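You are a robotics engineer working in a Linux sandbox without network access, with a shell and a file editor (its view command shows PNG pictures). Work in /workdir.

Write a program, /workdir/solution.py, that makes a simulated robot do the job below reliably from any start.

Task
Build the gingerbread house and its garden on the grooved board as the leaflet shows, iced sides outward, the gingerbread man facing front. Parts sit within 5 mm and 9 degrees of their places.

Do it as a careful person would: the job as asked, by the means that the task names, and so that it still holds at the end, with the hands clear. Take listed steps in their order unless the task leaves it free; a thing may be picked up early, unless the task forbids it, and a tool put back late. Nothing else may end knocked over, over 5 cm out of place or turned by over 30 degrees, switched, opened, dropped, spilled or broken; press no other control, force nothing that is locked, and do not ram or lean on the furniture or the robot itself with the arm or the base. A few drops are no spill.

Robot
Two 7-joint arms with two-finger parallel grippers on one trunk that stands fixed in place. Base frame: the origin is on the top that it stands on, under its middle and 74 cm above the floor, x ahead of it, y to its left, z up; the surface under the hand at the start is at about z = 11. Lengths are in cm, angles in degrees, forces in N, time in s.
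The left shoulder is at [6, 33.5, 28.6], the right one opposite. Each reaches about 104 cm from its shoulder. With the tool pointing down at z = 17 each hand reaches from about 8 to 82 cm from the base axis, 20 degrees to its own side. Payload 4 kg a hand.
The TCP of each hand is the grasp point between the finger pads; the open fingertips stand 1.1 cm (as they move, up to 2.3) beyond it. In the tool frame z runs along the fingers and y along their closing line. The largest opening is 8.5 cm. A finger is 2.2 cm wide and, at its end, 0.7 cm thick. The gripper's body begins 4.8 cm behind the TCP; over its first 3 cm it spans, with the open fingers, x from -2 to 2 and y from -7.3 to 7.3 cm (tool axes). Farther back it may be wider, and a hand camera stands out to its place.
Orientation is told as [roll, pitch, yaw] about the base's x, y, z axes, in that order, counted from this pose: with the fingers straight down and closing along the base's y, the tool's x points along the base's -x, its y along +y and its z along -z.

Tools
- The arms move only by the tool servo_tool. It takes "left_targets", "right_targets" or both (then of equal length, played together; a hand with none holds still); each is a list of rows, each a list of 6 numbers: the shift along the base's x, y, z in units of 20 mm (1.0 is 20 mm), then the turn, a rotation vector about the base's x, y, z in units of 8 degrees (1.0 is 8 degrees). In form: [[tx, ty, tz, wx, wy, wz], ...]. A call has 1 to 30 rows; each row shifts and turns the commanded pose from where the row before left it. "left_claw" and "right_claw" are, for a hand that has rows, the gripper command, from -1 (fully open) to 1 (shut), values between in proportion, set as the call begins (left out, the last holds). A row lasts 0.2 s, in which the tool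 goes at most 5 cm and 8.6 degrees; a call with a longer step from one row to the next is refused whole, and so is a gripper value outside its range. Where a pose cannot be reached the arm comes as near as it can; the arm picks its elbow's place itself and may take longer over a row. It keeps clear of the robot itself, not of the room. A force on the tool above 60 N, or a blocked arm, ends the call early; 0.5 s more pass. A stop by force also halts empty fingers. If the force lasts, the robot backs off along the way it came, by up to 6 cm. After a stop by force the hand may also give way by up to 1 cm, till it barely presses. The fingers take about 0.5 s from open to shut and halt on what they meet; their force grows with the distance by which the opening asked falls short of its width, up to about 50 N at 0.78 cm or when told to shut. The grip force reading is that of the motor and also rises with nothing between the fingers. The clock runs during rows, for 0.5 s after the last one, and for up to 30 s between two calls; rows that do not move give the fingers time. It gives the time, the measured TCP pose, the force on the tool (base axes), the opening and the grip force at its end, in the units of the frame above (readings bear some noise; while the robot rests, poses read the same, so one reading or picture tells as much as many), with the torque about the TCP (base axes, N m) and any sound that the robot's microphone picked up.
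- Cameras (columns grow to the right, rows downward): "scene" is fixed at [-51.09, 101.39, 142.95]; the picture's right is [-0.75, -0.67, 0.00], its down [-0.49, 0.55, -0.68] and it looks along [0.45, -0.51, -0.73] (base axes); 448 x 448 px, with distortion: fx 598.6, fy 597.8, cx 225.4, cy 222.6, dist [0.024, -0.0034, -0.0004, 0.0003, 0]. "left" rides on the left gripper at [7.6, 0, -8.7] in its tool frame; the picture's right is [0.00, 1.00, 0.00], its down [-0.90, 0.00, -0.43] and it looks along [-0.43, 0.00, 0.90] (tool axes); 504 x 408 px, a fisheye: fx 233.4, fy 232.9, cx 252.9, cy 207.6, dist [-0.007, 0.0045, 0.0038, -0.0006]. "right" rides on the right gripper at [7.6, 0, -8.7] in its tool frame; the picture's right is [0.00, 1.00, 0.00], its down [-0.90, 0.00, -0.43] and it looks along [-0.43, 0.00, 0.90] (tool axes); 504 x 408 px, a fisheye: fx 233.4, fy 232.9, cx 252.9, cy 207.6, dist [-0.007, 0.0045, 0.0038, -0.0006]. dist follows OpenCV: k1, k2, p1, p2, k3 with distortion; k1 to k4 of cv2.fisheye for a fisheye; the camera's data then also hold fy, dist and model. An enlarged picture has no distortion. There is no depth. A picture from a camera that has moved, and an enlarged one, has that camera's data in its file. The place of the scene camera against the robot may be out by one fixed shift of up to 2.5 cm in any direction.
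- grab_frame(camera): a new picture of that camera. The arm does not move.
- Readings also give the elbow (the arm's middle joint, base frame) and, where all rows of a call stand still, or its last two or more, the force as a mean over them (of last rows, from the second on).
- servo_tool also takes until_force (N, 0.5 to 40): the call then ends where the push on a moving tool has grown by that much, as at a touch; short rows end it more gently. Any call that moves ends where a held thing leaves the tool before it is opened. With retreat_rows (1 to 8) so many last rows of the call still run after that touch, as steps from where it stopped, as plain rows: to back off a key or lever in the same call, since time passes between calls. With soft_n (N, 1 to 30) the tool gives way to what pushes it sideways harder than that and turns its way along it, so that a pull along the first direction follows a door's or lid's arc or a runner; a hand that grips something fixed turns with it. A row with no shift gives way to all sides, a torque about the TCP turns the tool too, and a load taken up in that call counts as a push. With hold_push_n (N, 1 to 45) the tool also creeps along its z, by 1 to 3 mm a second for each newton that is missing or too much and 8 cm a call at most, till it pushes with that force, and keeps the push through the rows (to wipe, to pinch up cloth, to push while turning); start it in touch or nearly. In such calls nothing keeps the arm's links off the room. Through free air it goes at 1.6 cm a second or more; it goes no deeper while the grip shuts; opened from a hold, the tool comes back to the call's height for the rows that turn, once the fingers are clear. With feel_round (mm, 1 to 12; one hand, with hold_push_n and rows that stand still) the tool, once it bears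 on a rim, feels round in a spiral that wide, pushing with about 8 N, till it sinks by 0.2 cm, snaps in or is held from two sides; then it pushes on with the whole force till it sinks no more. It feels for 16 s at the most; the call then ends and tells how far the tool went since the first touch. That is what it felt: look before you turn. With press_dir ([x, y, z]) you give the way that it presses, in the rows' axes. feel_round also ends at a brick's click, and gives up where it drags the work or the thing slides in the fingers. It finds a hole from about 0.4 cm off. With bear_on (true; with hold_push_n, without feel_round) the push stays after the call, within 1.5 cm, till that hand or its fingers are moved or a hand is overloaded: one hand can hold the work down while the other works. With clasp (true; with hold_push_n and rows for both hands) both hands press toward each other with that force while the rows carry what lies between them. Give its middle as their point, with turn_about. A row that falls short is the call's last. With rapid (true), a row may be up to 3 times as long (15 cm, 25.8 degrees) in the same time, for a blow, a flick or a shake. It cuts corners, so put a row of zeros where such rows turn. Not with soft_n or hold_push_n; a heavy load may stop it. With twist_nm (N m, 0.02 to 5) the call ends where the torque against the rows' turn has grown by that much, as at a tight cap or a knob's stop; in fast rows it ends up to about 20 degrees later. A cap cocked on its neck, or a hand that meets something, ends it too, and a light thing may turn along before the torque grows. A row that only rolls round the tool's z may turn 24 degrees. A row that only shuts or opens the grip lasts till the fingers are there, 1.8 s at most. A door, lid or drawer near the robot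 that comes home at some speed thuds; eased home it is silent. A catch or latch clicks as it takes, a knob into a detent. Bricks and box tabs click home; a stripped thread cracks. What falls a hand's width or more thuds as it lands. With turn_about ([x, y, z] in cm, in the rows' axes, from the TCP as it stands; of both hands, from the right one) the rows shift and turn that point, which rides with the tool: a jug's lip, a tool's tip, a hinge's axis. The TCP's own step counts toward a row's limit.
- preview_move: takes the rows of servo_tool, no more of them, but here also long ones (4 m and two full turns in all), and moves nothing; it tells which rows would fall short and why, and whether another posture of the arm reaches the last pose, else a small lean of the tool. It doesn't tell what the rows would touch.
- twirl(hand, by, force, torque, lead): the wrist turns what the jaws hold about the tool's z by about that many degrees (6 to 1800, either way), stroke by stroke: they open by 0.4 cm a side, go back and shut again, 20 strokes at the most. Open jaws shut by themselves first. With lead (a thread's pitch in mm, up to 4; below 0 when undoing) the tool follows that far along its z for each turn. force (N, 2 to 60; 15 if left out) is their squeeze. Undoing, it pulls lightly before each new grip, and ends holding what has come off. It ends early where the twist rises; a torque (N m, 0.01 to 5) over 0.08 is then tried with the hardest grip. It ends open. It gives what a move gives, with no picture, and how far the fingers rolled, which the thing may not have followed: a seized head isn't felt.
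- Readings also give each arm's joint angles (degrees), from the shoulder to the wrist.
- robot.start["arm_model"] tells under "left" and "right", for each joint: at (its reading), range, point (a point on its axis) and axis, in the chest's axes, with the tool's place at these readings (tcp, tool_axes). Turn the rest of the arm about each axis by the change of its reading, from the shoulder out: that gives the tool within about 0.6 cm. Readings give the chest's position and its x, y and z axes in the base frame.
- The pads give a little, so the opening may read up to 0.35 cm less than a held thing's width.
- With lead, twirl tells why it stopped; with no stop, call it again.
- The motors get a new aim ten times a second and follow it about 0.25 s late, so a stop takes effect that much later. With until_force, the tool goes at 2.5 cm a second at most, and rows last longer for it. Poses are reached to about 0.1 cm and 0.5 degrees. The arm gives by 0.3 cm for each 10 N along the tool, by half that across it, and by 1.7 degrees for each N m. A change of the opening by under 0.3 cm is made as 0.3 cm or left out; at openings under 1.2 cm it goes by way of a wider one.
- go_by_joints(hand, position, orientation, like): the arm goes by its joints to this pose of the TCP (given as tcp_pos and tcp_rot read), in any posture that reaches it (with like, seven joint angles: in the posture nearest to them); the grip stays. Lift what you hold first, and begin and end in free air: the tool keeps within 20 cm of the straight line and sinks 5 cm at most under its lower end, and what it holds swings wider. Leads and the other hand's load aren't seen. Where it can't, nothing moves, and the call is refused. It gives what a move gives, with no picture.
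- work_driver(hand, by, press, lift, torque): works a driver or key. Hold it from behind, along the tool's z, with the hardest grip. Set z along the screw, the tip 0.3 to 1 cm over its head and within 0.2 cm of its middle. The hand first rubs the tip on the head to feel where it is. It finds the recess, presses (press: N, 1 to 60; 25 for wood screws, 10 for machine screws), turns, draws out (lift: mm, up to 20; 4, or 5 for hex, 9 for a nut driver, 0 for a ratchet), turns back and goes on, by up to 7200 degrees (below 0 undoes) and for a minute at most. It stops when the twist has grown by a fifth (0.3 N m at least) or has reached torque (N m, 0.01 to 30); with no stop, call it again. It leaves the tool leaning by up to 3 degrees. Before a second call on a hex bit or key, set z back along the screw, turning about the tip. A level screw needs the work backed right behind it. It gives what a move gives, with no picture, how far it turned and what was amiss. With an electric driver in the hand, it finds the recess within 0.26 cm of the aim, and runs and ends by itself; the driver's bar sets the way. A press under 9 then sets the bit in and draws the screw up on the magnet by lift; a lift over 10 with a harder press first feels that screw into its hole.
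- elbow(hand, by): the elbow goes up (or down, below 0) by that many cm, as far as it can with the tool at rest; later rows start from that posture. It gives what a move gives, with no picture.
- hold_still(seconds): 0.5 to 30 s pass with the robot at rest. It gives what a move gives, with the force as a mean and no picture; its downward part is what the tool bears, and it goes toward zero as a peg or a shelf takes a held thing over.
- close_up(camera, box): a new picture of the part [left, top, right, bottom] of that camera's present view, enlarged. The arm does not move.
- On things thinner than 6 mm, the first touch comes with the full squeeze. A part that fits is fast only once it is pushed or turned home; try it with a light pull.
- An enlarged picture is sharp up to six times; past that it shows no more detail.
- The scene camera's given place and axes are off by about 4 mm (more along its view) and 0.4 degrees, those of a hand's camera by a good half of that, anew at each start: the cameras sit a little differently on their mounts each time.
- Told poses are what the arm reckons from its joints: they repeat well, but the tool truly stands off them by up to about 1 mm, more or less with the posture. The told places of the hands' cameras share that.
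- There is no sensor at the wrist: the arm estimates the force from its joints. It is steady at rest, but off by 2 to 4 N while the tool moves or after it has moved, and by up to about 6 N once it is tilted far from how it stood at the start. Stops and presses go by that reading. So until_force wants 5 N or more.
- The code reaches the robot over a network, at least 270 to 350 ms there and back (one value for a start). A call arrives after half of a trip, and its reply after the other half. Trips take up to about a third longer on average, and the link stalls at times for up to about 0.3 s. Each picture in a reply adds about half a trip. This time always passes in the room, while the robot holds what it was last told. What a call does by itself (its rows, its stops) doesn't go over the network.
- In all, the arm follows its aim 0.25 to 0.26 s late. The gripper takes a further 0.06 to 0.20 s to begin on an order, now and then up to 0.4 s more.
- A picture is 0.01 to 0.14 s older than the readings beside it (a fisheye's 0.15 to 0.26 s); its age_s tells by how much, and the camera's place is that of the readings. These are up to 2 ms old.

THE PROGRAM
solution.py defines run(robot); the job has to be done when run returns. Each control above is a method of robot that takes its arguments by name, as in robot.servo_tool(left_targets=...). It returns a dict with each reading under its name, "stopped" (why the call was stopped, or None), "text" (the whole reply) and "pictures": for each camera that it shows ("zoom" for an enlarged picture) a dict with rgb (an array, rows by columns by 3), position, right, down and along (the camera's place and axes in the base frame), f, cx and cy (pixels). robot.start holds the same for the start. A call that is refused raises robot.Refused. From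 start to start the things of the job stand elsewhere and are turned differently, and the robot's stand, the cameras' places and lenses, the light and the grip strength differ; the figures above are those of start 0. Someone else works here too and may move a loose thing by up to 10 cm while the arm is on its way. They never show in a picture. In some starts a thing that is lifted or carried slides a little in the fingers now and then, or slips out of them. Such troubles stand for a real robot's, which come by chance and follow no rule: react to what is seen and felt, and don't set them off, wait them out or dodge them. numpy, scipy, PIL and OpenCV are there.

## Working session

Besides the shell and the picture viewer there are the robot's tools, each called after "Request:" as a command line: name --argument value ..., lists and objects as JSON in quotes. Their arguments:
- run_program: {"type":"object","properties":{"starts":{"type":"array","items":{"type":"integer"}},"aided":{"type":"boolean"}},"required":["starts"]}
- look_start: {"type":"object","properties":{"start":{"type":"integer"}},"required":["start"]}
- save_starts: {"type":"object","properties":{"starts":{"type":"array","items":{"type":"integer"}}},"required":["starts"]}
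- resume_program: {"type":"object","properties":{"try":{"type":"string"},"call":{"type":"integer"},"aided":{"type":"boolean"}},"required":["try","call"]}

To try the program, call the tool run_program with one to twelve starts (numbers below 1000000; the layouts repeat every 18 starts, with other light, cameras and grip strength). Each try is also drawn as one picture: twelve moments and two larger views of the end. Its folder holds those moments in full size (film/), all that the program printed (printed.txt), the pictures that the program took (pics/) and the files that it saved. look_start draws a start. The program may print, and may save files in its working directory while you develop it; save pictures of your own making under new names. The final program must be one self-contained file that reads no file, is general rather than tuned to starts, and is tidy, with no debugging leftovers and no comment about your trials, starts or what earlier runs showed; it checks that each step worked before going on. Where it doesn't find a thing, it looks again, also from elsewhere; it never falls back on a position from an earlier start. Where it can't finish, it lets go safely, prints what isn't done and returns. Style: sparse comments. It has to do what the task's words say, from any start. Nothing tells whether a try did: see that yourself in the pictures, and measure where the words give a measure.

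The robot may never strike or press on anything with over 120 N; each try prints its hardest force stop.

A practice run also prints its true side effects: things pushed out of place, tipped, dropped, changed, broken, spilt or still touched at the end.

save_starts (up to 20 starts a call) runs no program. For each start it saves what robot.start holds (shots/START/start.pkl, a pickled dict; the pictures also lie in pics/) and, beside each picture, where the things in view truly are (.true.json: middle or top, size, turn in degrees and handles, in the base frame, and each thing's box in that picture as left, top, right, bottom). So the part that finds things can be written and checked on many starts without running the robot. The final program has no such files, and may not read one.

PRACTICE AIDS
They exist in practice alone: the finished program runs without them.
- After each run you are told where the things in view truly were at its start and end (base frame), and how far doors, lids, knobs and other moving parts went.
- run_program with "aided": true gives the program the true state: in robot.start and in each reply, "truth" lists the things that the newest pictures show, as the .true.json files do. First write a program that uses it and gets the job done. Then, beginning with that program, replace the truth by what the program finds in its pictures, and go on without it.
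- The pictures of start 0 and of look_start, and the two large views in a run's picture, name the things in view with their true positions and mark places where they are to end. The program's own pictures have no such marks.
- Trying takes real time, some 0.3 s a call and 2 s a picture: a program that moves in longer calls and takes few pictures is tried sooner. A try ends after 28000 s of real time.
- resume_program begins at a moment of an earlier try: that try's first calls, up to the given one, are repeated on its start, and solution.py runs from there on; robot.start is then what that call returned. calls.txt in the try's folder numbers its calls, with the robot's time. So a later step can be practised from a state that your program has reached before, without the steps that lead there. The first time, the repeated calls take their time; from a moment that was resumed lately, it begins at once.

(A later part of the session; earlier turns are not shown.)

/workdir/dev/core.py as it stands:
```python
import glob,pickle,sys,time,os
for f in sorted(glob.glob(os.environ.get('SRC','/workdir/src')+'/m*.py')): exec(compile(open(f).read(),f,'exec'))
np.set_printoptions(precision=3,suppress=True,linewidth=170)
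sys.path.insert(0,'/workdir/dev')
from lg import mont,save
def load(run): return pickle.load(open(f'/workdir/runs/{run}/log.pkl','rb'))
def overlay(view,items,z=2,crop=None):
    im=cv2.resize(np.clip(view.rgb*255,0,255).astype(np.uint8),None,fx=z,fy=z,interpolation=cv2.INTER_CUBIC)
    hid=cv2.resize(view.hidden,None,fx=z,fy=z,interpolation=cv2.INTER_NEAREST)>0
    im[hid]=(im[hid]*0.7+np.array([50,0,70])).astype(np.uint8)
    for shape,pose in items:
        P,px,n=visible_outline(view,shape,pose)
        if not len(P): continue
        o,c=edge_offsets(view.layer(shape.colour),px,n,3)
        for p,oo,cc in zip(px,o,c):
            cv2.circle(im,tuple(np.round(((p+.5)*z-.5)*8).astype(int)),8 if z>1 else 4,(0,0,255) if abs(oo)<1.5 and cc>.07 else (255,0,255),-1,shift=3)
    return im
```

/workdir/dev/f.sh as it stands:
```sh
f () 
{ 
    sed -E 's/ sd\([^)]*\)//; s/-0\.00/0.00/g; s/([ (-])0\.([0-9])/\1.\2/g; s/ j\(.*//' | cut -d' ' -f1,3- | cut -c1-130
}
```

```bash
cd /workdir; source dev/f.sh; cat runs/026_start86/printed.txt; for s in "85 14 85" "59 422 466"; do set -- $s; echo "--- $1"; awk -v a=$2 -v b=$3 '$1>=a && $1<=b' runs/026_start$1/notes.txt | grep -v -E "register|steer|sighted" | f; done; echo; grep -B8 -A3 MISS runs/026_start79/notes.txt | grep -v -E "register|steer|sighted" | f | head -60;  awk '/== roof/{p=1} /== lower/{p=0} p' runs/026_start86/notes.txt | grep -v -E "register|sighted" | f
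```

```text
The house and its garden are built.
placed 17
--- 85
14 seams [np.float64(.078), np.float64(-.168)] [[np.float64(.106), np.float64(.107), np.float64(.069)], [np.float64(-.156), np.flo
14 plan == plain gable right g(.0 -.0 11.7) z(.00 .00 -1.00) at (38 -32) to (.0 10.1)
16 again (-.03 .00 .00)(.0 .0 -.2) T plain gab(-.06 .03 .02) y0 t0
18 near (.00 .02 .00)(-.2 .0 .0) T plain gab(-.07 -.01 .03) y0 t0
20 grip .67 3.1N F(-.4 -1.6 .8) 
25 inspect 190/236 (.06 -.02 -.07)(-.0 -.3 .0) T plain gab(.00 -.07 -.06) y-0 t1 g0.67/3.6
28 hover 166/206 (.07 .01 -.16)(-.0 -.0 .1) T plain gab(.19 -.01 .27) y-0 t0 g0.67/3.7 L151
30 felt (.0, .0) -.2
31 felt (.0, .0) -.5
32 felt (.0, .0) -.7
33 felt (.0, .0) .1
34 felt (.0, .0) -.7
36 probe 122/153 (.51 -.02 .39)(-.1 -4.7 .1) T plain gab(-.16 -.09 .01) y0 t7 g0.67/4.1 RISE .37 dF .0
39 probe 123/151 (.47 .00 .21)(-.0 -4.8 .1) T plain gab(-.22 -.12 .07) y0 t7 g0.67/4.0 RISE .19 dF .0
45 released plain g 194/230 (.85 -.01 .50)(-.0 -6.3 .2) T plain gab(-.02 -.07 .16) y-0 t7
45 off plain gable
45 plan == plain gable left g(-.0 .0 11.7) z(.00 .00 -1.00) at (39 -3) to (.0 10.1)
47 again (-.68 .21 -.10)(.4 2.9 -.5) T plain gab(-.37 .10 .31) y0 t7
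49 near (.15 -.07 -.21)(-.4 -.9 .4) T plain gab(-.32 .08 .52) y0 t7
51 grip .67 3.1N F(-.4 -.7 .9) 
56 inspect 200/252 (.68 -.04 .29)(-.1 -2.3 -.0) T plain gab(.03 -.05 -.04) y0 t2 g0.67/3.6
59 hover 167/209 (.10 -.05 .10)(-.2 -.1 -.2) T plain gab(.10 .01 -.05) y1 t0 g0.67/3.1 L173
61 felt (.0, .0) -.2
62 felt (.0, .0) -1.3
63 felt (.0, .0) -1.2
64 felt (.0, .0) -.5
65 felt (.0, .0) -.5
67 probe 142/152 (-.04 .01 -.21)(-.0 .8 -.1) T plain gab(.08 -.10 .14) y0 t0 g0.67/3.4 RISE -.21 dF .0
73 released plain g 205/232 (-.04 .10 -.11)(.7 .4 -.2) T plain gab(.02 -.03 .14) y0 t0
73 plan == wall right g(.1 -.0 7.4) z(-.14 .00 -.99) at (33 -35) to (5.2 4.5)
75 again (-.04 .03 .00)(.0 .0 .1) T window wa(-.01 .01 -.01) y0 t0
77 near (-.02 -.04 .00)(-.5 -.0 -.1) T window wa(.01 .02 -.01) y0 t0
79 grip .67 3.5N F(.3 -2.6 .4) 
84 inspect 134/203 (.05 -.07 .00)(-.1 .6 .0) T window wa(-.06 -.08 -.04) y-0 t8 g0.67/3.5
--- 59
422 near (.09 .10 .00)(.0 .0 .0) T candy pos(-.23 -.01 .05) y-88 t0
424 grip 1.67 3.8N F(-1.2 1.6 1.2) 
429 inspect 43/51 (.00 .15 .12)(-.1 -.1 -.1) T candy pos(-.09 .01 .02) y-87 t15 g1.67/4.3
432 hover 33/55 (-.02 -.02 .00)(-.1 .0 -.0) T candy pos(-.06 .08 .00) y-87 t0 g1.67/4.6 L34
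434 felt (.0, .0) 1.6
435 felt (.0, .0) .9
436 felt (.0, .0) .5
438 probe 19/43 (-.01 -.29 .49)(-1.3 .2 .1) T candy pos(-.34 .08 -.60) y-87 t0 g1.67/4.2 RISE .49 dF .0
440 trouble it does not go in
444 inspect 43/50 (.07 .22 .13)(.5 -.7 -.1) T candy pos(-.11 -.01 -.05) y-87 t15 g1.67/4.7
447 hover 27/59 (-.06 -.03 -.05)(-.0 .0 .0) T candy pos(-.03 .01 -.03) y-88 t0 g1.67/5.2 L31
449 felt (.0, .0) 1.6
450 felt (.0, .0) .6
451 felt (.0, .0) -.2
453 probe 27/58 (.00 -.03 -.04)(-.1 .0 .0) T candy pos(-.12 -.01 -.04) y-88 t1 g1.67/4.3 RISE -.04 dF .0
458 released post 31/67 (-.04 -.08 -.11)(.7 1.1 -.1) T candy pos(-.23 .10 .16) y-87 t0
461 released doorway 12/14 (-.01 .09 .00)(1.2 -.1 .4) T doorway g(.06 .14 .03) y-0 t0
461 released door 15/18 (-.17 .05 .03)(.0 .3 -.0) T biscuit d(-.05 -.09 .02) y0 t0
461 released wall 0/0 (.00 .00 .00)(.0 .0 .0) T window wa(.02 .01 -.01) y0 t0
461 released lower t 18/21 (.04 .06 -.08)(.2 -.3 1.0) T lower tre(-.10 .07 .08) y-1 t0
461 released upper t 92/114 (.00 .11 -.30)(.9 -.2 1.9) T upper tre(-.13 .10 .17) y-2 t0
461 released fence 73/86 (-.02 -.14 -.06)(-.6 .2 .3) T biscuit f(-.08 .06 .06) y-0 t0
461 released plain g 21/22 (.06 .11 -.01)(.3 -.5 .3) T plain gab(.08 .15 .04) y-0 t0
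461 released man 54/58 (-.05 -.01 -.13)(-.3 .7 -2.2) T gingerbre(-.03 .02 .13) y2 t0
461 released wall 0/0 (.00 .00 .00)(.0 .0 .0) T window wa(-.02 .08 -.01) y0 t0
461 released lower t 19/20 (.01 -.04 -.11)(-.3 -.1 -1.2) T lower tre(.01 -.01 .11) y1 t0
461 released upper t 49/78 (.00 -.07 -.20)(.5 -.3 .0) T upper tre(.02 -.03 .07) y0 t0
461 released fence 61/68 (-.07 -.02 -.06)(-.7 2.2 -1.3) T biscuit f(-.01 -.05 .06) y2 t0
461 released roof 186/194 (-.10 .02 -.20)(-.1 -.4 .1) T roof pane(-.13 .10 .32) y0 t40
461 released roof 153/154 (.12 -.28 -.12)(-.0 .6 .3)
461 released chimney 57/60 (.20 -.08 -.20)(-.9 -2.5 -.4)
461 released post 36/81 (.05 -.01 -.04)(.1 -.4 .0) T candy pos(-.07 .11 .09) y-120 t0
461 released post 29/68 (.00 -.04 -.04)(-.3 .0 .0) T candy pos(-.14 .07 .09) y-87 t0

310 grip .68 3.6N F(-1.2 1.0 -.4) 
316 inspect 154/177 (.13 .03 -.10)(.1 -.2 .0) T upper tre(-.03 -.10 -.08) y-0 t8 g0.68/2.7
320 hover 85/118 (.07 -.04 .13)(-.0 .1 .0) T upper tre(.04 -.20 -.15) y0 t1 g0.68/2.7 L106
322 felt (.0, .0) 2.7 MISS
--
425 inspect 76/104 (.11 -.04 -.01)(.0 .2 .0) T biscuit f(.01 -.18 -.03) y-0 t22 g0.68/3.4
429 hover 32/42 (-.16 .03 .00)(.0 .0 .0) T biscuit f(-.09 -.08 .05) y-0 t0 g0.68/3.8 L33
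431 felt (.0, .0) 2.6 MISS
432 felt (.0, .0) 2.9 MISS
433 felt (.0, .0) 1.0
--
488 felt (.0, .0) .0
489 felt (.0, .0) -.2
490 felt (.0, .0) 1.7
491 felt (.0, .0) 2.7 MISS
492 felt (.0, .0) 1.8
--
507 grip 1.66 4.1N F(.7 2.6 .1) 
512 inspect 46/59 (.04 -.06 -.04)(-.6 -.1 .1) T candy pos(-.13 -.11 .04) y110 t15 g1.66/3.7
515 hover 27/52 (-.01 .02 .02)(.0 .0 .0) T candy pos(.01 -.15 .07) y109 t0 g1.66/3.9 L25
517 felt (.0, .0) 2.9 MISS
165 plan == roof right g(.2 -.7 3.4) z(-.09 .33 -.94) at (20 -54) to (3.5 4.5)
167 again (.00 -.14 .00)(.0 .0 -.5)
169 near (.02 .09 .00)(.0 .0 -.1)
171 grip 2.11 3.5N F(.9 .3 .2) 
176 inspect 244/290 (-.07 -.05 -.02)(.2 -2.2 .3) g2.07/4.0
179 hover 168/203 (-.02 .11 -.02)(-.4 -.6 .2) g2.07/3.7 L181
180 steer (.00 -.09 .00)(.2 .1 -.0) F(-.5 .9 1.8) 
184 released roof 178/181 (.02 -.13 -.07)(-.2 -1.1 -.3)
184 plan == roof left g(.2 -.9 3.4) z(-.12 .44 -.89) at (21 45) to (-3.5 4.5)
186 again (-.06 .20 .00)(.0 .0 .0) T roof pane(.07 -.15 .15) y-179 t0
188 near (-.01 .12 .00)(.0 .0 .0) T roof pane(.11 -.04 .15) y-179 t0
190 grip 2.07 3.9N F(2.8 .8 .9) 
195 inspect 211/285 (-.09 -.27 .02)(-.2 .9 .4) T roof pane(-.01 -.28 .00) y-180 t27 g2.07/3.6
198 hover 147/174 (.14 .01 -.07)(.2 -.2 .7) T roof pane(-.08 -.25 .20) y180 t39 g2.07/3.1 L152
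199 steer (-.04 .00 -.02)(.1 -.1 .0) F(2.1 1.8 .1) 
203 released roof 63/67 (.02 .06 -.16)(-.0 1.1 .6) T roof pane(-.05 -.14 .25) y179 t40
203 plan == chimney right g(.0 -.0 5.1) z(.00 .00 -1.00) at (43 -40) to (.0 7.5)
205 again (.12 -.11 .00)(.0 .0 -.0)
207 near (.01 .00 .00)(.0 .0 -.2)
209 grip 2.77 .6N F(-.1 1.2 1.0) 
215 grip 2.77 .2N F(.2 .8 1.1) 
221 grip 2.77 3.1N F(-.9 .5 .5) 
226 inspect 75/94 (-.27 -.15 -.07)(-1.6 .2 -.2) g2.77/3.1
230 hover 0/3 (.00 .00 .00)(-.0 .0 .0) g2.77/2.6 L2
231 steer (.00 -.03 .02)(.1 .2 -.1) F(-1.0 .6 -.7) 
235 released chimney 54/60 (-.27 -.04 -.16)(-.8 4.1 .7)
```

```bash
cd /workdir; source dev/f.sh; cat dev/s9.py; for d in runs/02[156]_*; do echo "$(basename $d) $(grep -E 'released chimney' $d/notes.txt | cut -d' ' -f5- | sed -E 's/ sd\([^)]*\)//' | tr '\n' '|')"; done | cut -c1-220; python3 - <<'E'
import pickle,glob
for f in sorted(glob.glob('runs/02[0156]_*/log.pkl')):
    d=pickle.load(open(f,'rb')); last=None
    for i,(n,k,r) in enumerate(d['log']):
        for t in r.get('truth') or []:
            if t['name']=='chimney': last=(i,t['centre'],t['yaw'],t['tilt'])
    if last and abs(last[1][2]-14.9)<.5: print(f[5:-8],last,len(d['log']))
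E
```

```text
# last known truth of each built part against its nominal place
from core import *
NOM={'plain gable':[(0,10.14,6.875)],'doorway gable':[(0,-1.14,6.875)],'window wall':[(s*5.15,4.5,4.31) for s in(-1,1)],'biscuit door':[(-2.2,-3.39,3.25)],
'gingerbread man':[(4.2,-6,4.1)],'lower tree half':[(s*10.6,-4.8,4.5) for s in(-1,1)],'upper tree half':[(s*10.6,-4.8,5.85) for s in(-1,1)],
'biscuit fence':[(s*8.5,-10.8,2.7) for s in(-1,1)],'candy post':[(s*2.7,-10.8,3.75) for s in(-1,1)],'roof panel':[(s*4.3,4.5,11.2) for s in(-1,1)],'chimney':[(0,7.5,14.85)]}
allr={}
for run in sorted(os.listdir('runs')):
    if run[:3] not in sys.argv[1:]: continue
    d=load(run); board=None; last={}
    for n,k,r in d['log']:
        for t in r.get('truth') or []:
            if t['name']=='grooved board': board=shift(*t['centre'][:2])@turn('z',t['yaw'])
        for t in r.get('truth') or []:
            key=next((q for q in NOM if q in t['name']),None)
            if key and board is not None:
                B=shift(*board[:2,3])@turn('z',heading(d['snaps'][0]['board']))
                p=carry(inverse(B),t['centre'])
                for j,nom in enumerate(NOM[key]):
                    if np.linalg.norm(p-nom)<1.2: last[key,j]=(p-nom,t['tilt'])
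    for k,v in last.items(): allr.setdefault(k,[]).append((run,*v))
for k,v in sorted(allr.items()):
    a=np.array([x[1] for x in v]); print(k,len(v),'mean',a.mean(0).round(2),'sd',a.std(0).round(2),'max',np.linalg.norm(a,axis=1).max().round(2),' '.join(f"{r[:3]}_{r[9:]}:{np.round(p,2)}t{t}" for r,p,t in v if np.linalg.norm(p)>0.27))
021_start19 52/55 (0.28 0.16 -0.14)(3.4 -2.9 -1.6)|52/60 (-0.12 -0.11 -0.19)(0.0 1.8 -0.0)|
021_start28 55/60 (-0.14 -0.09 -0.10)(-2.1 -0.1 -1.3)|54/60 (-0.19 0.10 -0.19)(0.7 2.5 -0.6)|
021_start29 47/60 (0.01 0.21 -0.11)(2.7 -1.5 -1.2)|52/60 (-0.08 -0.02 -0.10)(0.1 2.3 0.5)|
021_start30 48/60 (0.00 0.09 -0.08)(0.4 -2.4 -0.9)|55/60 (-0.10 0.10 -0.16)(0.4 2.0 0.2)|
021_start33 50/60 (0.11 0.25 -0.17)(3.0 -1.6 -0.9)|55/60 (-0.10 -0.04 -0.18)(-0.7 2.2 0.1)|
021_start35 54/57 (-0.11 -0.06 -0.13)(0.7 2.8 0.7)|47/60 (0.07 -0.08 -0.12)(0.3 -1.0 -0.0)|
021_start36 58/60 (0.15 0.09 -0.16)(2.5 -2.2 -0.9)|54/60 (-0.09 -0.09 -0.17)(0.2 1.7 0.1)|
021_start40 51/60 (-0.19 -0.18 -0.18)(-2.2 2.0 -0.9)|57/60 (0.13 -0.02 -0.19)(-0.2 -2.2 0.5)|
021_start42 43/58 (0.21 -0.04 -0.19)(0.1 -3.5 -0.7)|55/60 (-0.10 -0.12 -0.16)(-1.1 2.2 0.3)|55/60 (-0.10 -0.12 -0.16)(-1.0 2.2 0.3)|
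021_start43 
021_start44 47/60 (0.08 0.05 -0.16)(2.0 -2.2 -0.6)|58/60 (-0.11 -0.06 -0.22)(0.2 1.7 0.4)|
021_start50 51/60 (-0.37 0.04 -0.31)(-0.4 3.0 0.9)|58/60 (0.09 0.13 -0.18)(0.8 -2.0 0.2)|
025_start54 59/60 (0.22 0.18 -0.21)(2.2 -1.8 -0.7)|56/60 (-0.13 0.03 -0.20)(0.2 1.9 0.1)|
025_start55 53/55 (0.20 0.12 -0.14)(2.8 -2.7 -1.4)|57/60 (-0.16 -0.04 -0.19)(0.2 1.8 0.4)|
025_start56 52/60 (0.27 0.07 -0.22)(0.8 -3.0 -0.6)|58/60 (-0.15 -0.02 -0.20)(-0.5 2.4 0.2)|
025_start58 52/60 (-0.17 -0.12 -0.18)(-2.1 2.4 -1.0)|56/60 (0.15 0.02 -0.21)(-0.1 -1.9 0.4)|
025_start60 46/58 (0.22 0.14 -0.13)(0.2 -4.4 -0.7)|58/60 (-0.14 0.07 -0.18)(-1.0 2.1 0.2)|
025_start61 52/60 (0.30 0.01 -0.23)(0.7 -3.4 0.8)|59/60 (0.17 -0.08 -0.17)(-0.8 -2.1 -0.3)|
025_start64 57/60 (-0.23 -0.07 -0.17)(-1.8 0.8 -0.7)|57/60 (-0.18 0.04 -0.19)(-0.0 2.1 -0.4)|
025_start66 48/60 (0.16 0.09 -0.17)(0.9 -2.8 -0.6)|58/60 (-0.12 0.07 -0.18)(-0.1 2.0 0.4)|
025_start67 50/60 (0.15 0.05 -0.16)(0.8 -2.6 -0.6)|57/60 (0.20 -0.09 -0.19)(-1.3 -2.6 -0.4)|
025_start68 56/60 (-0.20 0.28 -0.18)(-0.5 3.9 0.9)|51/60 (0.17 0.27 -0.19)(-0.5 -1.8 0.4)|
025_start70 55/60 (-0.11 0.07 -0.15)(-2.3 2.2 -0.6)|52/60 (-0.15 0.16 -0.22)(-0.7 2.0 -0.2)|
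025_start71 55/58 (-0.12 -0.06 -0.17)(0.6 2.8 0.5)|59/60 (0.16 -0.07 -0.20)(0.5 -2.0 -0.5)|57/60 (-0.11 -0.11 -0.17)(-0.2 2.0 0.2)|
026_start57 48/60 (0.14 0.13 -0.18)(1.8 -2.4 -1.1)|56/60 (-0.13 0.01 -0.20)(0.2 2.0 0.2)|
026_start59 50/60 (0.21 0.10 -0.18)(1.0 -2.7 -0.7)|57/60 (0.20 -0.08 -0.20)(-0.9 -2.5 -0.4)|
026_start62 53/60 (0.17 0.13 -0.17)(1.7 -2.3 -0.7)|55/60 (-0.11 0.02 -0.19)(0.5 2.0 0.4)|
026_start63 52/60 (0.16 0.14 -0.17)(2.7 -1.9 -1.2)|54/60 (-0.15 -0.08 -0.20)(-0.2 2.3 0.2)|
026_start65 45/60 (0.10 0.16 -0.18)(2.9 -1.4 -1.0)|57/60 (-0.11 -0.05 -0.20)(0.0 1.9 0.4)|
026_start69 50/60 (0.17 0.17 -0.20)(2.9 -1.2 -0.9)|55/60 (-0.17 -0.10 -0.19)(-0.6 2.4 0.1)|
026_start78 44/58 (0.23 -0.08 -0.17)(-0.1 -3.1 -0.3)|58/60 (-0.13 -0.11 -0.21)(-0.8 1.8 0.4)|
026_start79 53/60 (0.34 -0.04 -0.27)(0.7 -3.0 0.7)|58/60 (0.16 -0.15 -0.18)(-0.7 -1.9 -0.2)|
026_start82 57/60 (-0.11 -0.14 -0.13)(-2.4 2.0 -1.0)|58/60 (-0.15 -0.01 -0.20)(-0.0 2.0 -0.4)|
026_start85 52/60 (0.21 0.13 -0.18)(0.7 -3.6 -0.2)|57/60 (0.21 0.01 -0.21)(-0.7 -2.7 -0.4)|
026_start86 54/60 (-0.27 -0.04 -0.16)(-0.8 4.1 0.7)|54/60 (0.11 0.03 -0.19)(0.9 -1.7 0.1)|
026_start89 50/56 (-0.16 0.03 -0.15)(1.2 3.0 0.7)|55/60 (0.19 -0.10 -0.21)(0.2 -2.2 -0.6)|
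```

```bash
cd /workdir; ls; ls src dev; wc -l src/*.py; cat dev/mk.sh
```

```text
__pycache__
dev
pics
runs
shots
solution.py
src
start0
dev:
a.png
a1.png
b.png
base.py
c.png
cmp.py
core.py
e1.py
e2.py
e3.py
ed.py
exp_ladder.py
exp_levels.py
exp_picks.py
f.sh
g1.py
g2.py
g3.py
g4.py
g5.py
kin.py
layouts.json
lg.py
m_left0.png
m_left1.png
m_right0.png
m_right1.png
m_scene0.png
m_scene1.png
mk.sh
mont.py
old013
old014
old019
old020
old021
old025
old026
pn.py
pp.py
r1.py
r2.py
r3.py
rect.py
replay.py
s1.py
s10.out
s10.py
s11.py
s12.py
s13.py
s14.py
s15.py
s16.py
s17.py
s2.py
s3.py
s4.py
s5.py
s6.py
s7.py
s8.py
s9.py
scenes.pkl
survey.py
t.py
t1.py
t10.py
t2.py
t3.py
t4.py
t5.py
t6.py
t7.py
t8.py
t9.py
u1.py
u2.py
u20.py
u21.pkl
u21.py
u22.py
u3.py
u4.py
u5.py
u6.py
u7.py
u8.py
u9.py
v1.py
v2.py
v3.py
v4.py
vw.py
w1.py
w2.py
w3.py
w4.py
w5.py
wrap.py
x1.py
x2.py
x3.py
x4.py
x5.py
x6.py
y1.py
y2.py
y3.py
y4.py

src:
m0_geom.py
m1_shapes.py
m2_vision.py
m3_arm.py
m4_scene.py
m5_plan.py
m6_job.py
  124 src/m0_geom.py
  229 src/m1_shapes.py
  220 src/m2_vision.py
  193 src/m3_arm.py
  132 src/m4_scene.py
  412 src/m5_plan.py
  456 src/m6_job.py
 1766 total
#!/bin/bash
cd /workdir; cat src/m*.py dev/wrap.py > solution.py; [ -n "$1" ] && echo "$1" >> solution.py; python3 -m py_compile solution.py && echo built; date
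```

```bash
cd /workdir; cat src/m6_job.py
```

```text
# ---------------------------------------------------------------- the job

RESTS_ON = {"roof": ("plain gable", "doorway gable", "wall"), "chimney": ("roof",), "upper tree": ("lower tree",)}


def report(*words):
    pass


class Builder:
    """plan is that of the part in the fingers, if there is one, and held is that part's pose in the tool frame."""

    def __init__(self, robot):
        self.rig = Rig(robot)
        self.scene = Scene(self.rig.arms)
        self.planner = Planner(self.rig.arms, self.scene)
        self.errors = {}
        self.plan = self.held = self.origin = self.tries = None

    # ---- moving

    def move(self, hand, keys, pace, opening=None, **options):
        rig = self.rig
        rig.move({hand: paced([rig.aims[hand], *keys], pace)}, {} if opening is None else {hand: opening}, **options)
        self.check(hand, keys[-1])

    def check(self, hand, goal):
        if self.rig.stopped or not self.rig.at(hand, goal):
            raise Trouble(self.rig.stopped or "the hand fell short")

    def travel(self, trip, openings=None):
        if not trip:
            raise Trouble("there is no clear way")
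        for move in trip:
            paths = {hand: route.poses for hand, route in move.items() if route.poses}
            if paths:
                self.rig.move(paths, {hand: gap for hand, gap in (openings or {}).items() if hand in paths}, rest=1)
            for hand, path in paths.items():
                self.check(hand, path[-1])

    def go(self, hand, goal):
        """Takes a hand to the goal, with the part that it holds or else open."""
        planner, plan = self.planner, self.plan
        bodies = hand_with(plan.grasp.width, plan.part, self.held) if plan else hand_with(WIDEST)
        self.travel(planner.warily(planner.going, hand, self.rig.joints, goal, bodies, plan and plan.part),
                    {each: WIDEST for each in HANDS if not (plan and each == hand)})

    def swing_in(self, hand):
        """Poses that lift an arm that points outward and swing it ahead about its shoulder, away from the room."""
        arm, joints, keys = self.rig.arms[hand], self.rig.joints[hand].copy(), [self.rig.tools[hand]]
        x, y, _ = arm.forward(joints)[1][5] - arm.shoulder
        outward = SIDE[hand] * np.degrees(np.arctan2(y, x))
        if outward > 25.0:
            for index, by in [(1, -np.clip(joints[1], -10.0, 10.0))] * 4 + [(0, (outward - 15.0) / 3)] * 12:
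                joints[index] += by / 4
                keys.append(arm.forward(joints)[0])
        return paced(keys + [lifted(keys[-1], 38.0)], 0.6)

    def inmost_first(self, hands):
        return sorted(hands, key=lambda hand: SIDE[hand] * self.rig.tools[hand][1, 3])

    def get_ready(self):
        """Brings both hands in over the table, from wherever they start, and shuts them."""
        self.rig.move({hand: self.swing_in(hand) for hand in HANDS})
        for hand in self.inmost_first(HANDS):
            self.rig.jump(hand, ready(hand))
        self.rig.move({}, dict.fromkeys(HANDS, 0.0), rest=1)

    def regroup(self, hands):
        """Raises empty hands and unwinds their arms."""
        rig = self.rig
        for hand in self.inmost_first(hands):
            bodies = hand_with(round(float(rig.opening[hand]), 1))
            ends = self.planner.escapes(hand, rig.tools[hand], bodies, self.scene.solids(), 30.0)
            if ends and not rig.at(hand, ends[0]):
                rig.move({hand: paced([rig.aims[hand], ends[0]], 0.6)})
            if not ends or rig.tools[hand][2, 3] < 25.0:
                raise Trouble("a hand is hemmed in")
            rig.move({hand: self.swing_in(hand)})
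            rig.jump(hand, ready(hand))

    # ---- looking

    def survey(self):
        rig, scene = self.rig, self.scene
        views = {hand: [rig.look(hand)] for hand in HANDS}
        if not scene.find_fixtures([views[hand][0] for hand in HANDS]):
            rig.move({hand: paced([rig.aims[hand], shift(-4.0, 0.0, 8.0) @ rig.aims[hand]]) for hand in HANDS}, rest=1)
            views = {hand: [*views[hand], rig.look(hand)] for hand in HANDS}
            if not scene.find_fixtures(views["left"] + views["right"]):
                raise Trouble("the board and the racks are not in view")
        for index in range(2):
            rig.move({hand: paced([rig.aims[hand], *arm.sweep(rig.joints[hand], self.planner.lookouts(hand)[index])])
                      for hand, arm in rig.arms.items()}, rest=1)
            for hand in HANDS:
                views[hand].append(rig.look(hand))
        seams = [seam(rig.look(hand, carry(rig.tools[hand], [(1.1, 0.0, 0.0)]))) for hand in HANDS]
        report("seams", [round(carry(MOUNT, s)[1], 3) for s in seams], [[round(carry(MOUNT, seam(v))[1], 3) for v in views[h]] for h in HANDS])
        rig.mounts, scene.board = calibrate(views, seams, scene.board)
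        for hand in HANDS:
            for view in views[hand]:
                view.pose = view.tool @ rig.mounts[hand]
        views = views["left"] + views["right"]
        scene.measure_fixtures(views)
        for kind, count in LOOSE.items():
            scene.find_loose(kind, views, scene.table() + [1, -1, 1, -1], count)
        for kind in LOOSE:
            self.look_for(kind)

    def look_for(self, kind):
        """Searches the table from one lookout after another for the missing parts of that kind."""
        scene, views = self.scene, []
        lookouts = zip(*([(hand, tool) for tool in self.planner.lookouts(hand)] for hand in HANDS))
        for hand, tool in itertools.chain(*lookouts):
            if scene.missing(kind) <= 0:
                return
            with suppress(Trouble):
                self.go(hand, tool)
            views += [self.rig.look(each) for each in HANDS]
            scene.find_loose(kind, views, scene.table() + [1, -1, 1, -1], scene.missing(kind))
            report("look_for", kind, scene.missing(kind))

    def register(self, hand, view):
        """Measures the error of the hand's told pose against the board."""
        view.hide(self.scene.robot + self.scene.part_solids())
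        seen = fit(BOARD, self.scene.board, [view], [0.15, 0.15, 0.15, 0.25, 0.25, 0.25], [0.5, 0.3, 0.15])
        error = self.scene.board @ inverse(seen.pose) if seen.found > 25 and seen.share > 0.5 else np.eye(4)
        self.errors[hand] = (view.tool, error)
        report("register", hand, view, seen)

    def watch(self, hand, part):
        """Both cameras' views of a part by a hand, and that hand's true pose."""
        rig, scene, other = self.rig, self.scene, OTHER[hand]
        own = rig.look(hand)
        if self.plan:
            part.pose = own.tool @ self.held
        self.register(hand, own)
        if other not in self.errors or not rig.at(other, self.errors[other][0]):
            self.register(other, rig.look(other, carry(scene.board, BOARD.corners)))
        side = rig.look(other, part.surround(1.2))
        for each, view in ((hand, own), (other, side)):
            view.pose = self.errors[each][1] @ view.pose
            view.hide(scene.part_solids(part), part=part)
        return [own, side], self.errors[hand][1] @ own.tool

    def overlook(self, hand, behind):
        """Both cameras' views of all that is on the board, with this hand above it."""
        for way in (behind, 0.0):
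            with suppress(Trouble):
                self.go(hand, self.planner.overhead(way))
                break
        points = carry(self.scene.board, [*BOARD.corners, (0.0, 7.5, 18.0)])
        views = [self.rig.look(each, points) for each in HANDS]
        for each, view in zip(HANDS, views):
            self.register(each, view)
            view.pose = self.errors[each][1] @ view.pose
        return views

    # ---- picking

    def choose(self, kind):
        """A plan for a part of that kind: to build it in, or else to set it where it is easier to take."""
        planner = self.planner
        if not self.scene.waiting(kind):
            self.look_for(kind)
        if not self.scene.waiting(kind):
            raise Impasse("it is nowhere to be seen")
        chosen = planner.plan(kind, self.rig.joints, planner.destinations)
        if not chosen:
            self.regroup(HANDS)
            chosen = next(filter(None, (planner.plan(kind, self.rig.joints, ends, spare) for spare in (1.0, 0.0)
                                        for ends in (planner.destinations, planner.asides))), None)
        if not chosen:
            raise Impasse("there is no way to reach it")
        return chosen

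    def fetch(self, plan, trip):
        rig, scene = self.rig, self.scene
        hand, part, grasp = plan[:3]
        planned = part.pose
        report("plan", plan)
        self.travel(trip, {hand: 0.0, OTHER[hand]: WIDEST})
        if rig.opening[hand] > 0.3:
            rig.move({}, {hand: 0.0}, rest=1)
        scene.find_again(part, rig.look(hand), near=False)
        report("again", part, planned)
        if part.shape.miss(part.pose, planned) > 1.0:
            raise Trouble("it has been moved")
        self.move(hand, [backed(part.pose @ grasp.pose)], 0.8, grasp.wide, rest=1)
        before = part.pose
        if not scene.find_again(part, rig.look(hand, None if part.home == "table" else part.surround()), near=True):
            scene.parts.remove(part)
            raise Trouble("it is gone")
        report("near", part, before)
        if part.shape.miss(part.pose, planned) > 1.2:
            raise Trouble("it has been moved")
        tool = part.pose @ grasp.pose
        try:
            if not self.grip(hand, grasp, tool):
                scene.parts.remove(part)
                raise Trouble("it is not whole between the fingers")
        except Trouble:
            self.withdraw(hand, grasp.wide)
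            raise
        if plan.place is IN_RACK:
            plan = plan._replace(target=plan.target @ inverse(planned) @ part.pose)
        self.plan, self.held, self.origin, self.tries = plan, inverse(grasp.pose), part.pose, itertools.count()
        self.move(hand, [raised(tool)], 0.25)

    def grip(self, hand, grasp, tool):
        """Closes the fingers just enough to hold a biscuit without crushing it; tells whether they hold it.

        They keep to the opening asked only if they were shut empty before.
        """
        rig = self.rig
        for less in (0.0, 0.03, 0.06, 0.09):
            if less:
                self.withdraw(hand, grasp.wide)
                for opening in (0.0, grasp.wide):
                    rig.move({}, {hand: opening}, rest=1)
            self.move(hand, [backed(tool), tool], 0.3)
            report("down", hand, grasp)
            rig.move({}, {hand: grasp.ask - less}, rest=2)
            report("grip", hand, grasp)
            if rig.stopped or rig.opening[hand] > grasp.width + 0.15:
                rig.move({hand: []}, rest=3)
                report("grip", hand, grasp)
            if rig.squeeze[hand] > 1.5:
                break
        return 1.5 < rig.squeeze[hand] < 25.0

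    def withdraw(self, hand, opening):
        rig = self.rig
        rig.move({}, {hand: opening}, rest=2)
        rig.move({hand: paced([rig.aims[hand], backed(rig.aims[hand])], 0.3)})

    def show(self):
        """Brings the part before the other hand's camera and measures how it lies in the fingers."""
        hand, part, grasp = self.plan[:3]
        self.go(hand, self.planner.shown(part, self.held))
        views, tool = self.watch(hand, part)
        prior, fits = tool @ inverse(grasp.pose), []
        swung = [(tool @ turn("y", swing) @ self.held, 0) for swing in (0, -12, 12, -25, 25)]
        for start, first in [(prior, 3), (tool @ self.held, 3), *swung]:
            fits.append(fit(part.shape, start, views, grasp.play * [1, 1, 1, 1, 3, 1],
                            [0.9, 0.6, 0.35, 0.25, 0.17, 0.12][first:], grasp.pose, prior))
            seen = max(fits, key=merit)
            if not first and seen.share > 0.7:
                break
        report("inspect", self.plan, views, seen, prior)
        if seen.share < 0.35:
            raise Trouble("it is not seen in the fingers")
        self.held = inverse(tool) @ seen.pose

    # ---- placing

    def steer(self, offsets, pace, aside=(0.0, 0.0)):
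        """Takes the part through offsets from its place, as far as the fingers have room."""
        hand, part, grasp, place, target = self.plan
        plan, keys = self.plan._replace(target=target @ shift(*aside)), []
        error = self.errors[hand][1] if place.poses else np.eye(4)
        bodies, solids = hand_with(let_go(grasp)), self.scene.solids(part)
        for offset in offsets:
            tools = [shift(z=short) @ self.planner.hover(plan, offset, self.held) for short in np.arange(0.0, 0.9, 0.1)]
            keys.append(inverse(error) @ next((tool for tool in tools if room([tool], bodies, solids) > 0.1), tools[0]))
        self.rig.move({hand: paced([self.rig.aims[hand], *keys], pace)})
        report("steer", self.plan, keys[-1], self.held)
        self.check(hand, keys[-1])
        return self.rig.force[hand][2]

    def as_held(self, views, pose, floor=-1.0):
        """The part's fit near a pose, free to have shifted in the fingers."""
        _, part, grasp = self.plan[:3]
        return fit(part.shape, pose, views, grasp.play, [0.6, 0.35, 0.2, 0.12], grasp.pose, floor=floor)

    def take_aim(self):
        """Measures the hovering part against the board."""
        hand, part, grasp = self.plan[:3]
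        views, tool = self.watch(hand, part)
        seen = fit(part.shape, tool @ self.held, views, np.minimum(grasp.play, [0.12, 0.08, 0.12, 0.5, 0.5, 0.5]),
                   [0.4, 0.25, 0.15, 0.1], frame(grasp.pose[:3, :3], part.shape.middle))
        loose = self.as_held(views, tool @ self.held)
        report("hover", self.plan, views, seen, tool @ self.held, loose)
        better = 1.3 * seen.found + 8
        if 0.3 * seen.expected > better or (loose.found > better and part.shape.miss(loose.pose, seen.pose) > 0.45):
            raise Trouble("it has shifted in the fingers")
        self.held = inverse(tool) @ seen.pose

    def feel_in(self):
        """Lowers the part by steps; where a rim stops it, tries again a little aside. Gives that and the free force."""
        place = self.plan.place
        for aside in place.asides[next(self.tries) % len(place.asides)]:
            free = self.steer([place.hovers[-1], place.probes[0]], 0.15, aside)
            for offset in place.probes[1:]:
                force = self.steer([offset], 0.06, aside)
                report("felt", aside, force - free)
                if force > free + place.limit:
                    break
            else:
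                return aside, free
            self.steer(place.hovers[-1:], 0.15, aside)
        raise Trouble("it does not go in")

    def slide(self):
        """Looks how far a rim has pushed the part up in the fingers."""
        hand, part = self.plan[:2]
        views, tool = self.watch(hand, part)
        plain, risen = (self.as_held(views, shift(z=z) @ tool @ self.held, 1.0) for z in (0.0, 0.6))
        seen = risen if merit(risen) > merit(plain) + 0.1 * plain.expected + 2 else plain
        slide = (carry(seen.pose, part.shape.middle) - carry(tool @ self.held, part.shape.middle))[2]
        report("probe", self.plan, views, seen, tool @ self.held, slide, 0.0)
        return slide

    def make_up_slide(self, aside, free):
        """Lowers the part by as much as it has been pushed up in the fingers."""
        hand, _, _, place, _ = self.plan
        slide = self.slide()
        if slide > 0.25:
            tool = self.rig.tools[hand]
            self.held = inverse(tool) @ shift(z=min(slide, 0.9) - 0.1) @ tool @ self.held
            if self.steer(place.probes[-1:], 0.06, aside) > free + place.limit or self.slide() > 0.35:
                raise Trouble("it does not go in")

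    def lower(self):
        place, aside = self.plan.place, (0.0, 0.0)
        for index, offset in enumerate(place.hovers * bool(place.poses)):
            if index:
                self.steer([offset], 0.1)
            self.take_aim()
        if place.probes:
            aside, free = self.feel_in()
            if place.poses:
                self.make_up_slide(aside, free)
        self.steer(place.lowering, 0.08, aside)

    def put(self):
        """Takes the held part to where its plan ends, and lets go."""
        rig, planner, plan = self.rig, self.planner, self.plan
        hand, part, grasp, place, target = plan
        if place.poses:
            self.show()
        self.travel(planner.warily(planner.bringing, plan, rig.joints, self.held)
                    or planner.warily(planner.bringing, plan, rig.joints, inverse(grasp.pose)))
        try:
            self.lower()
        except Trouble:
            top = planner.way_down(plan, self.held)[0][2, 3]
            rig.move({hand: paced([rig.aims[hand], lifted(rig.aims[hand], top)], 0.2)})
            raise
        self.plan, part.pose = None, target
        self.withdraw(hand, let_go(grasp))
        if place.poses:
            part.home, part.place = "board", place
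            if part.kind in CAUGHT or not self.sits(part, self.watch(hand, part)[0]):
                self.review([part], hand, 16.0 * ("gable" in part.kind))
        elif place is ON_TABLE:
            part.home = "table"

    def put_back(self):
        """Lets go of the held part where it came from, or else where it can stand."""
        plan, part = self.plan, self.plan.part
        ends = [(0.0, ON_TABLE if part.kind in LOOSE else IN_RACK, self.origin)] * (part.home != "board")
        for _, place, target in ends + self.planner.asides(plan.hand, part)[:8]:
            self.plan = plan._replace(place=place, target=target)
            with suppress(Trouble):
                return self.put()
            if self.plan is None:
                return None
        self.plan = plan
        raise Trouble("there is nowhere to put it down")

    # ---- checking

    def sits(self, part, views):
        """Whether a part that was built in is still at its place, as far as the views can tell."""
        part.seen = self.scene.find_on_board(part, views)
        middle = shift(*part.shape.middle)
        report("released", part, views, part.seen, part.pose)
        return part.seen.expected < 20 or (
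            part.seen.share > 0.3 and part.shape.miss(part.seen.pose, part.pose) < 0.9
            and close(part.pose @ middle, part.seen.pose @ middle, 0.5, 8.0))

    def review(self, parts, hand, behind=0.0):
        """Looks at the parts from above. One that is off its place waits there to be taken again."""
        views = self.overlook(hand, behind)
        for part in [part for part in parts if not self.sits(part, views)]:
            report("off", part.kind)
            if any(each.place and part.kind in RESTS_ON.get(each.kind, ()) for each in self.scene.parts):
                print(f"The {part.kind} may be off its place.")
            elif part.seen.share > 0.3:
                part.pose, part.place = part.seen.pose, None
            else:
                self.scene.parts.remove(part)

    # ---- the whole

    def step(self, kind, setbacks):
        """Builds one part in, or sets it aside. One that keeps failing is put back, to be taken in another way."""
        if self.plan is None:
            plan, trip = self.choose(kind)
            self.planner.failures[plan.hand, id(plan.part), id(plan.grasp)] += setbacks > 1
            self.fetch(plan, trip)
        elif setbacks % 5 == 0:
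            self.put_back()
            return
        else:
            self.rig.call("elbow", hand=self.plan.hand, by=30.0)
            if self.planner.stuck(OTHER[self.plan.hand], self.rig.joints):
                self.regroup([OTHER[self.plan.hand]])
        self.put()

    def complete(self, kind):
        setbacks = 0
        for _ in range(15):
            if not self.planner.vacancies(kind):
                return
            try:
                self.step(kind, setbacks)
            except Impasse as impasse:
                print(f"The {kind} has to wait: {impasse}.")
                break
            except Trouble as trouble:
                report("trouble", trouble)
                setbacks += 1
                if self.plan and self.rig.squeeze[self.plan.hand] < 0.7:
                    self.plan.part.pose, self.plan = self.origin, None
        if self.plan:
            self.put_back()

    def build(self):
        """Goes through the leaflet's steps, and once more for what the review finds amiss."""
        for _ in range(2):
            for kind in PLACES:
                if not any(map(self.planner.vacancies, RESTS_ON.get(kind, ()))):
                    self.complete(kind)
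            hand = min(HANDS, key=lambda each: np.linalg.norm(self.rig.tools[each] - self.planner.overhead()))
            self.review([part for part in self.scene.parts if part.place], hand)
            if not any(map(self.planner.vacancies, PLACES)):
                break


def run(robot):
    builder = Builder(robot)
    try:
        builder.get_ready()
        builder.survey()
        builder.build()
    except Trouble as trouble:
        print("Stopped:", trouble)
    if builder.scene.parts and builder.plan is None:
        with suppress(Trouble):
            builder.regroup(HANDS)
    undone = [kind for kind in PLACES for _ in builder.planner.vacancies(kind)]
    print("Not in place: " + ", ".join(undone) if undone else "The house and its garden are built.")
```

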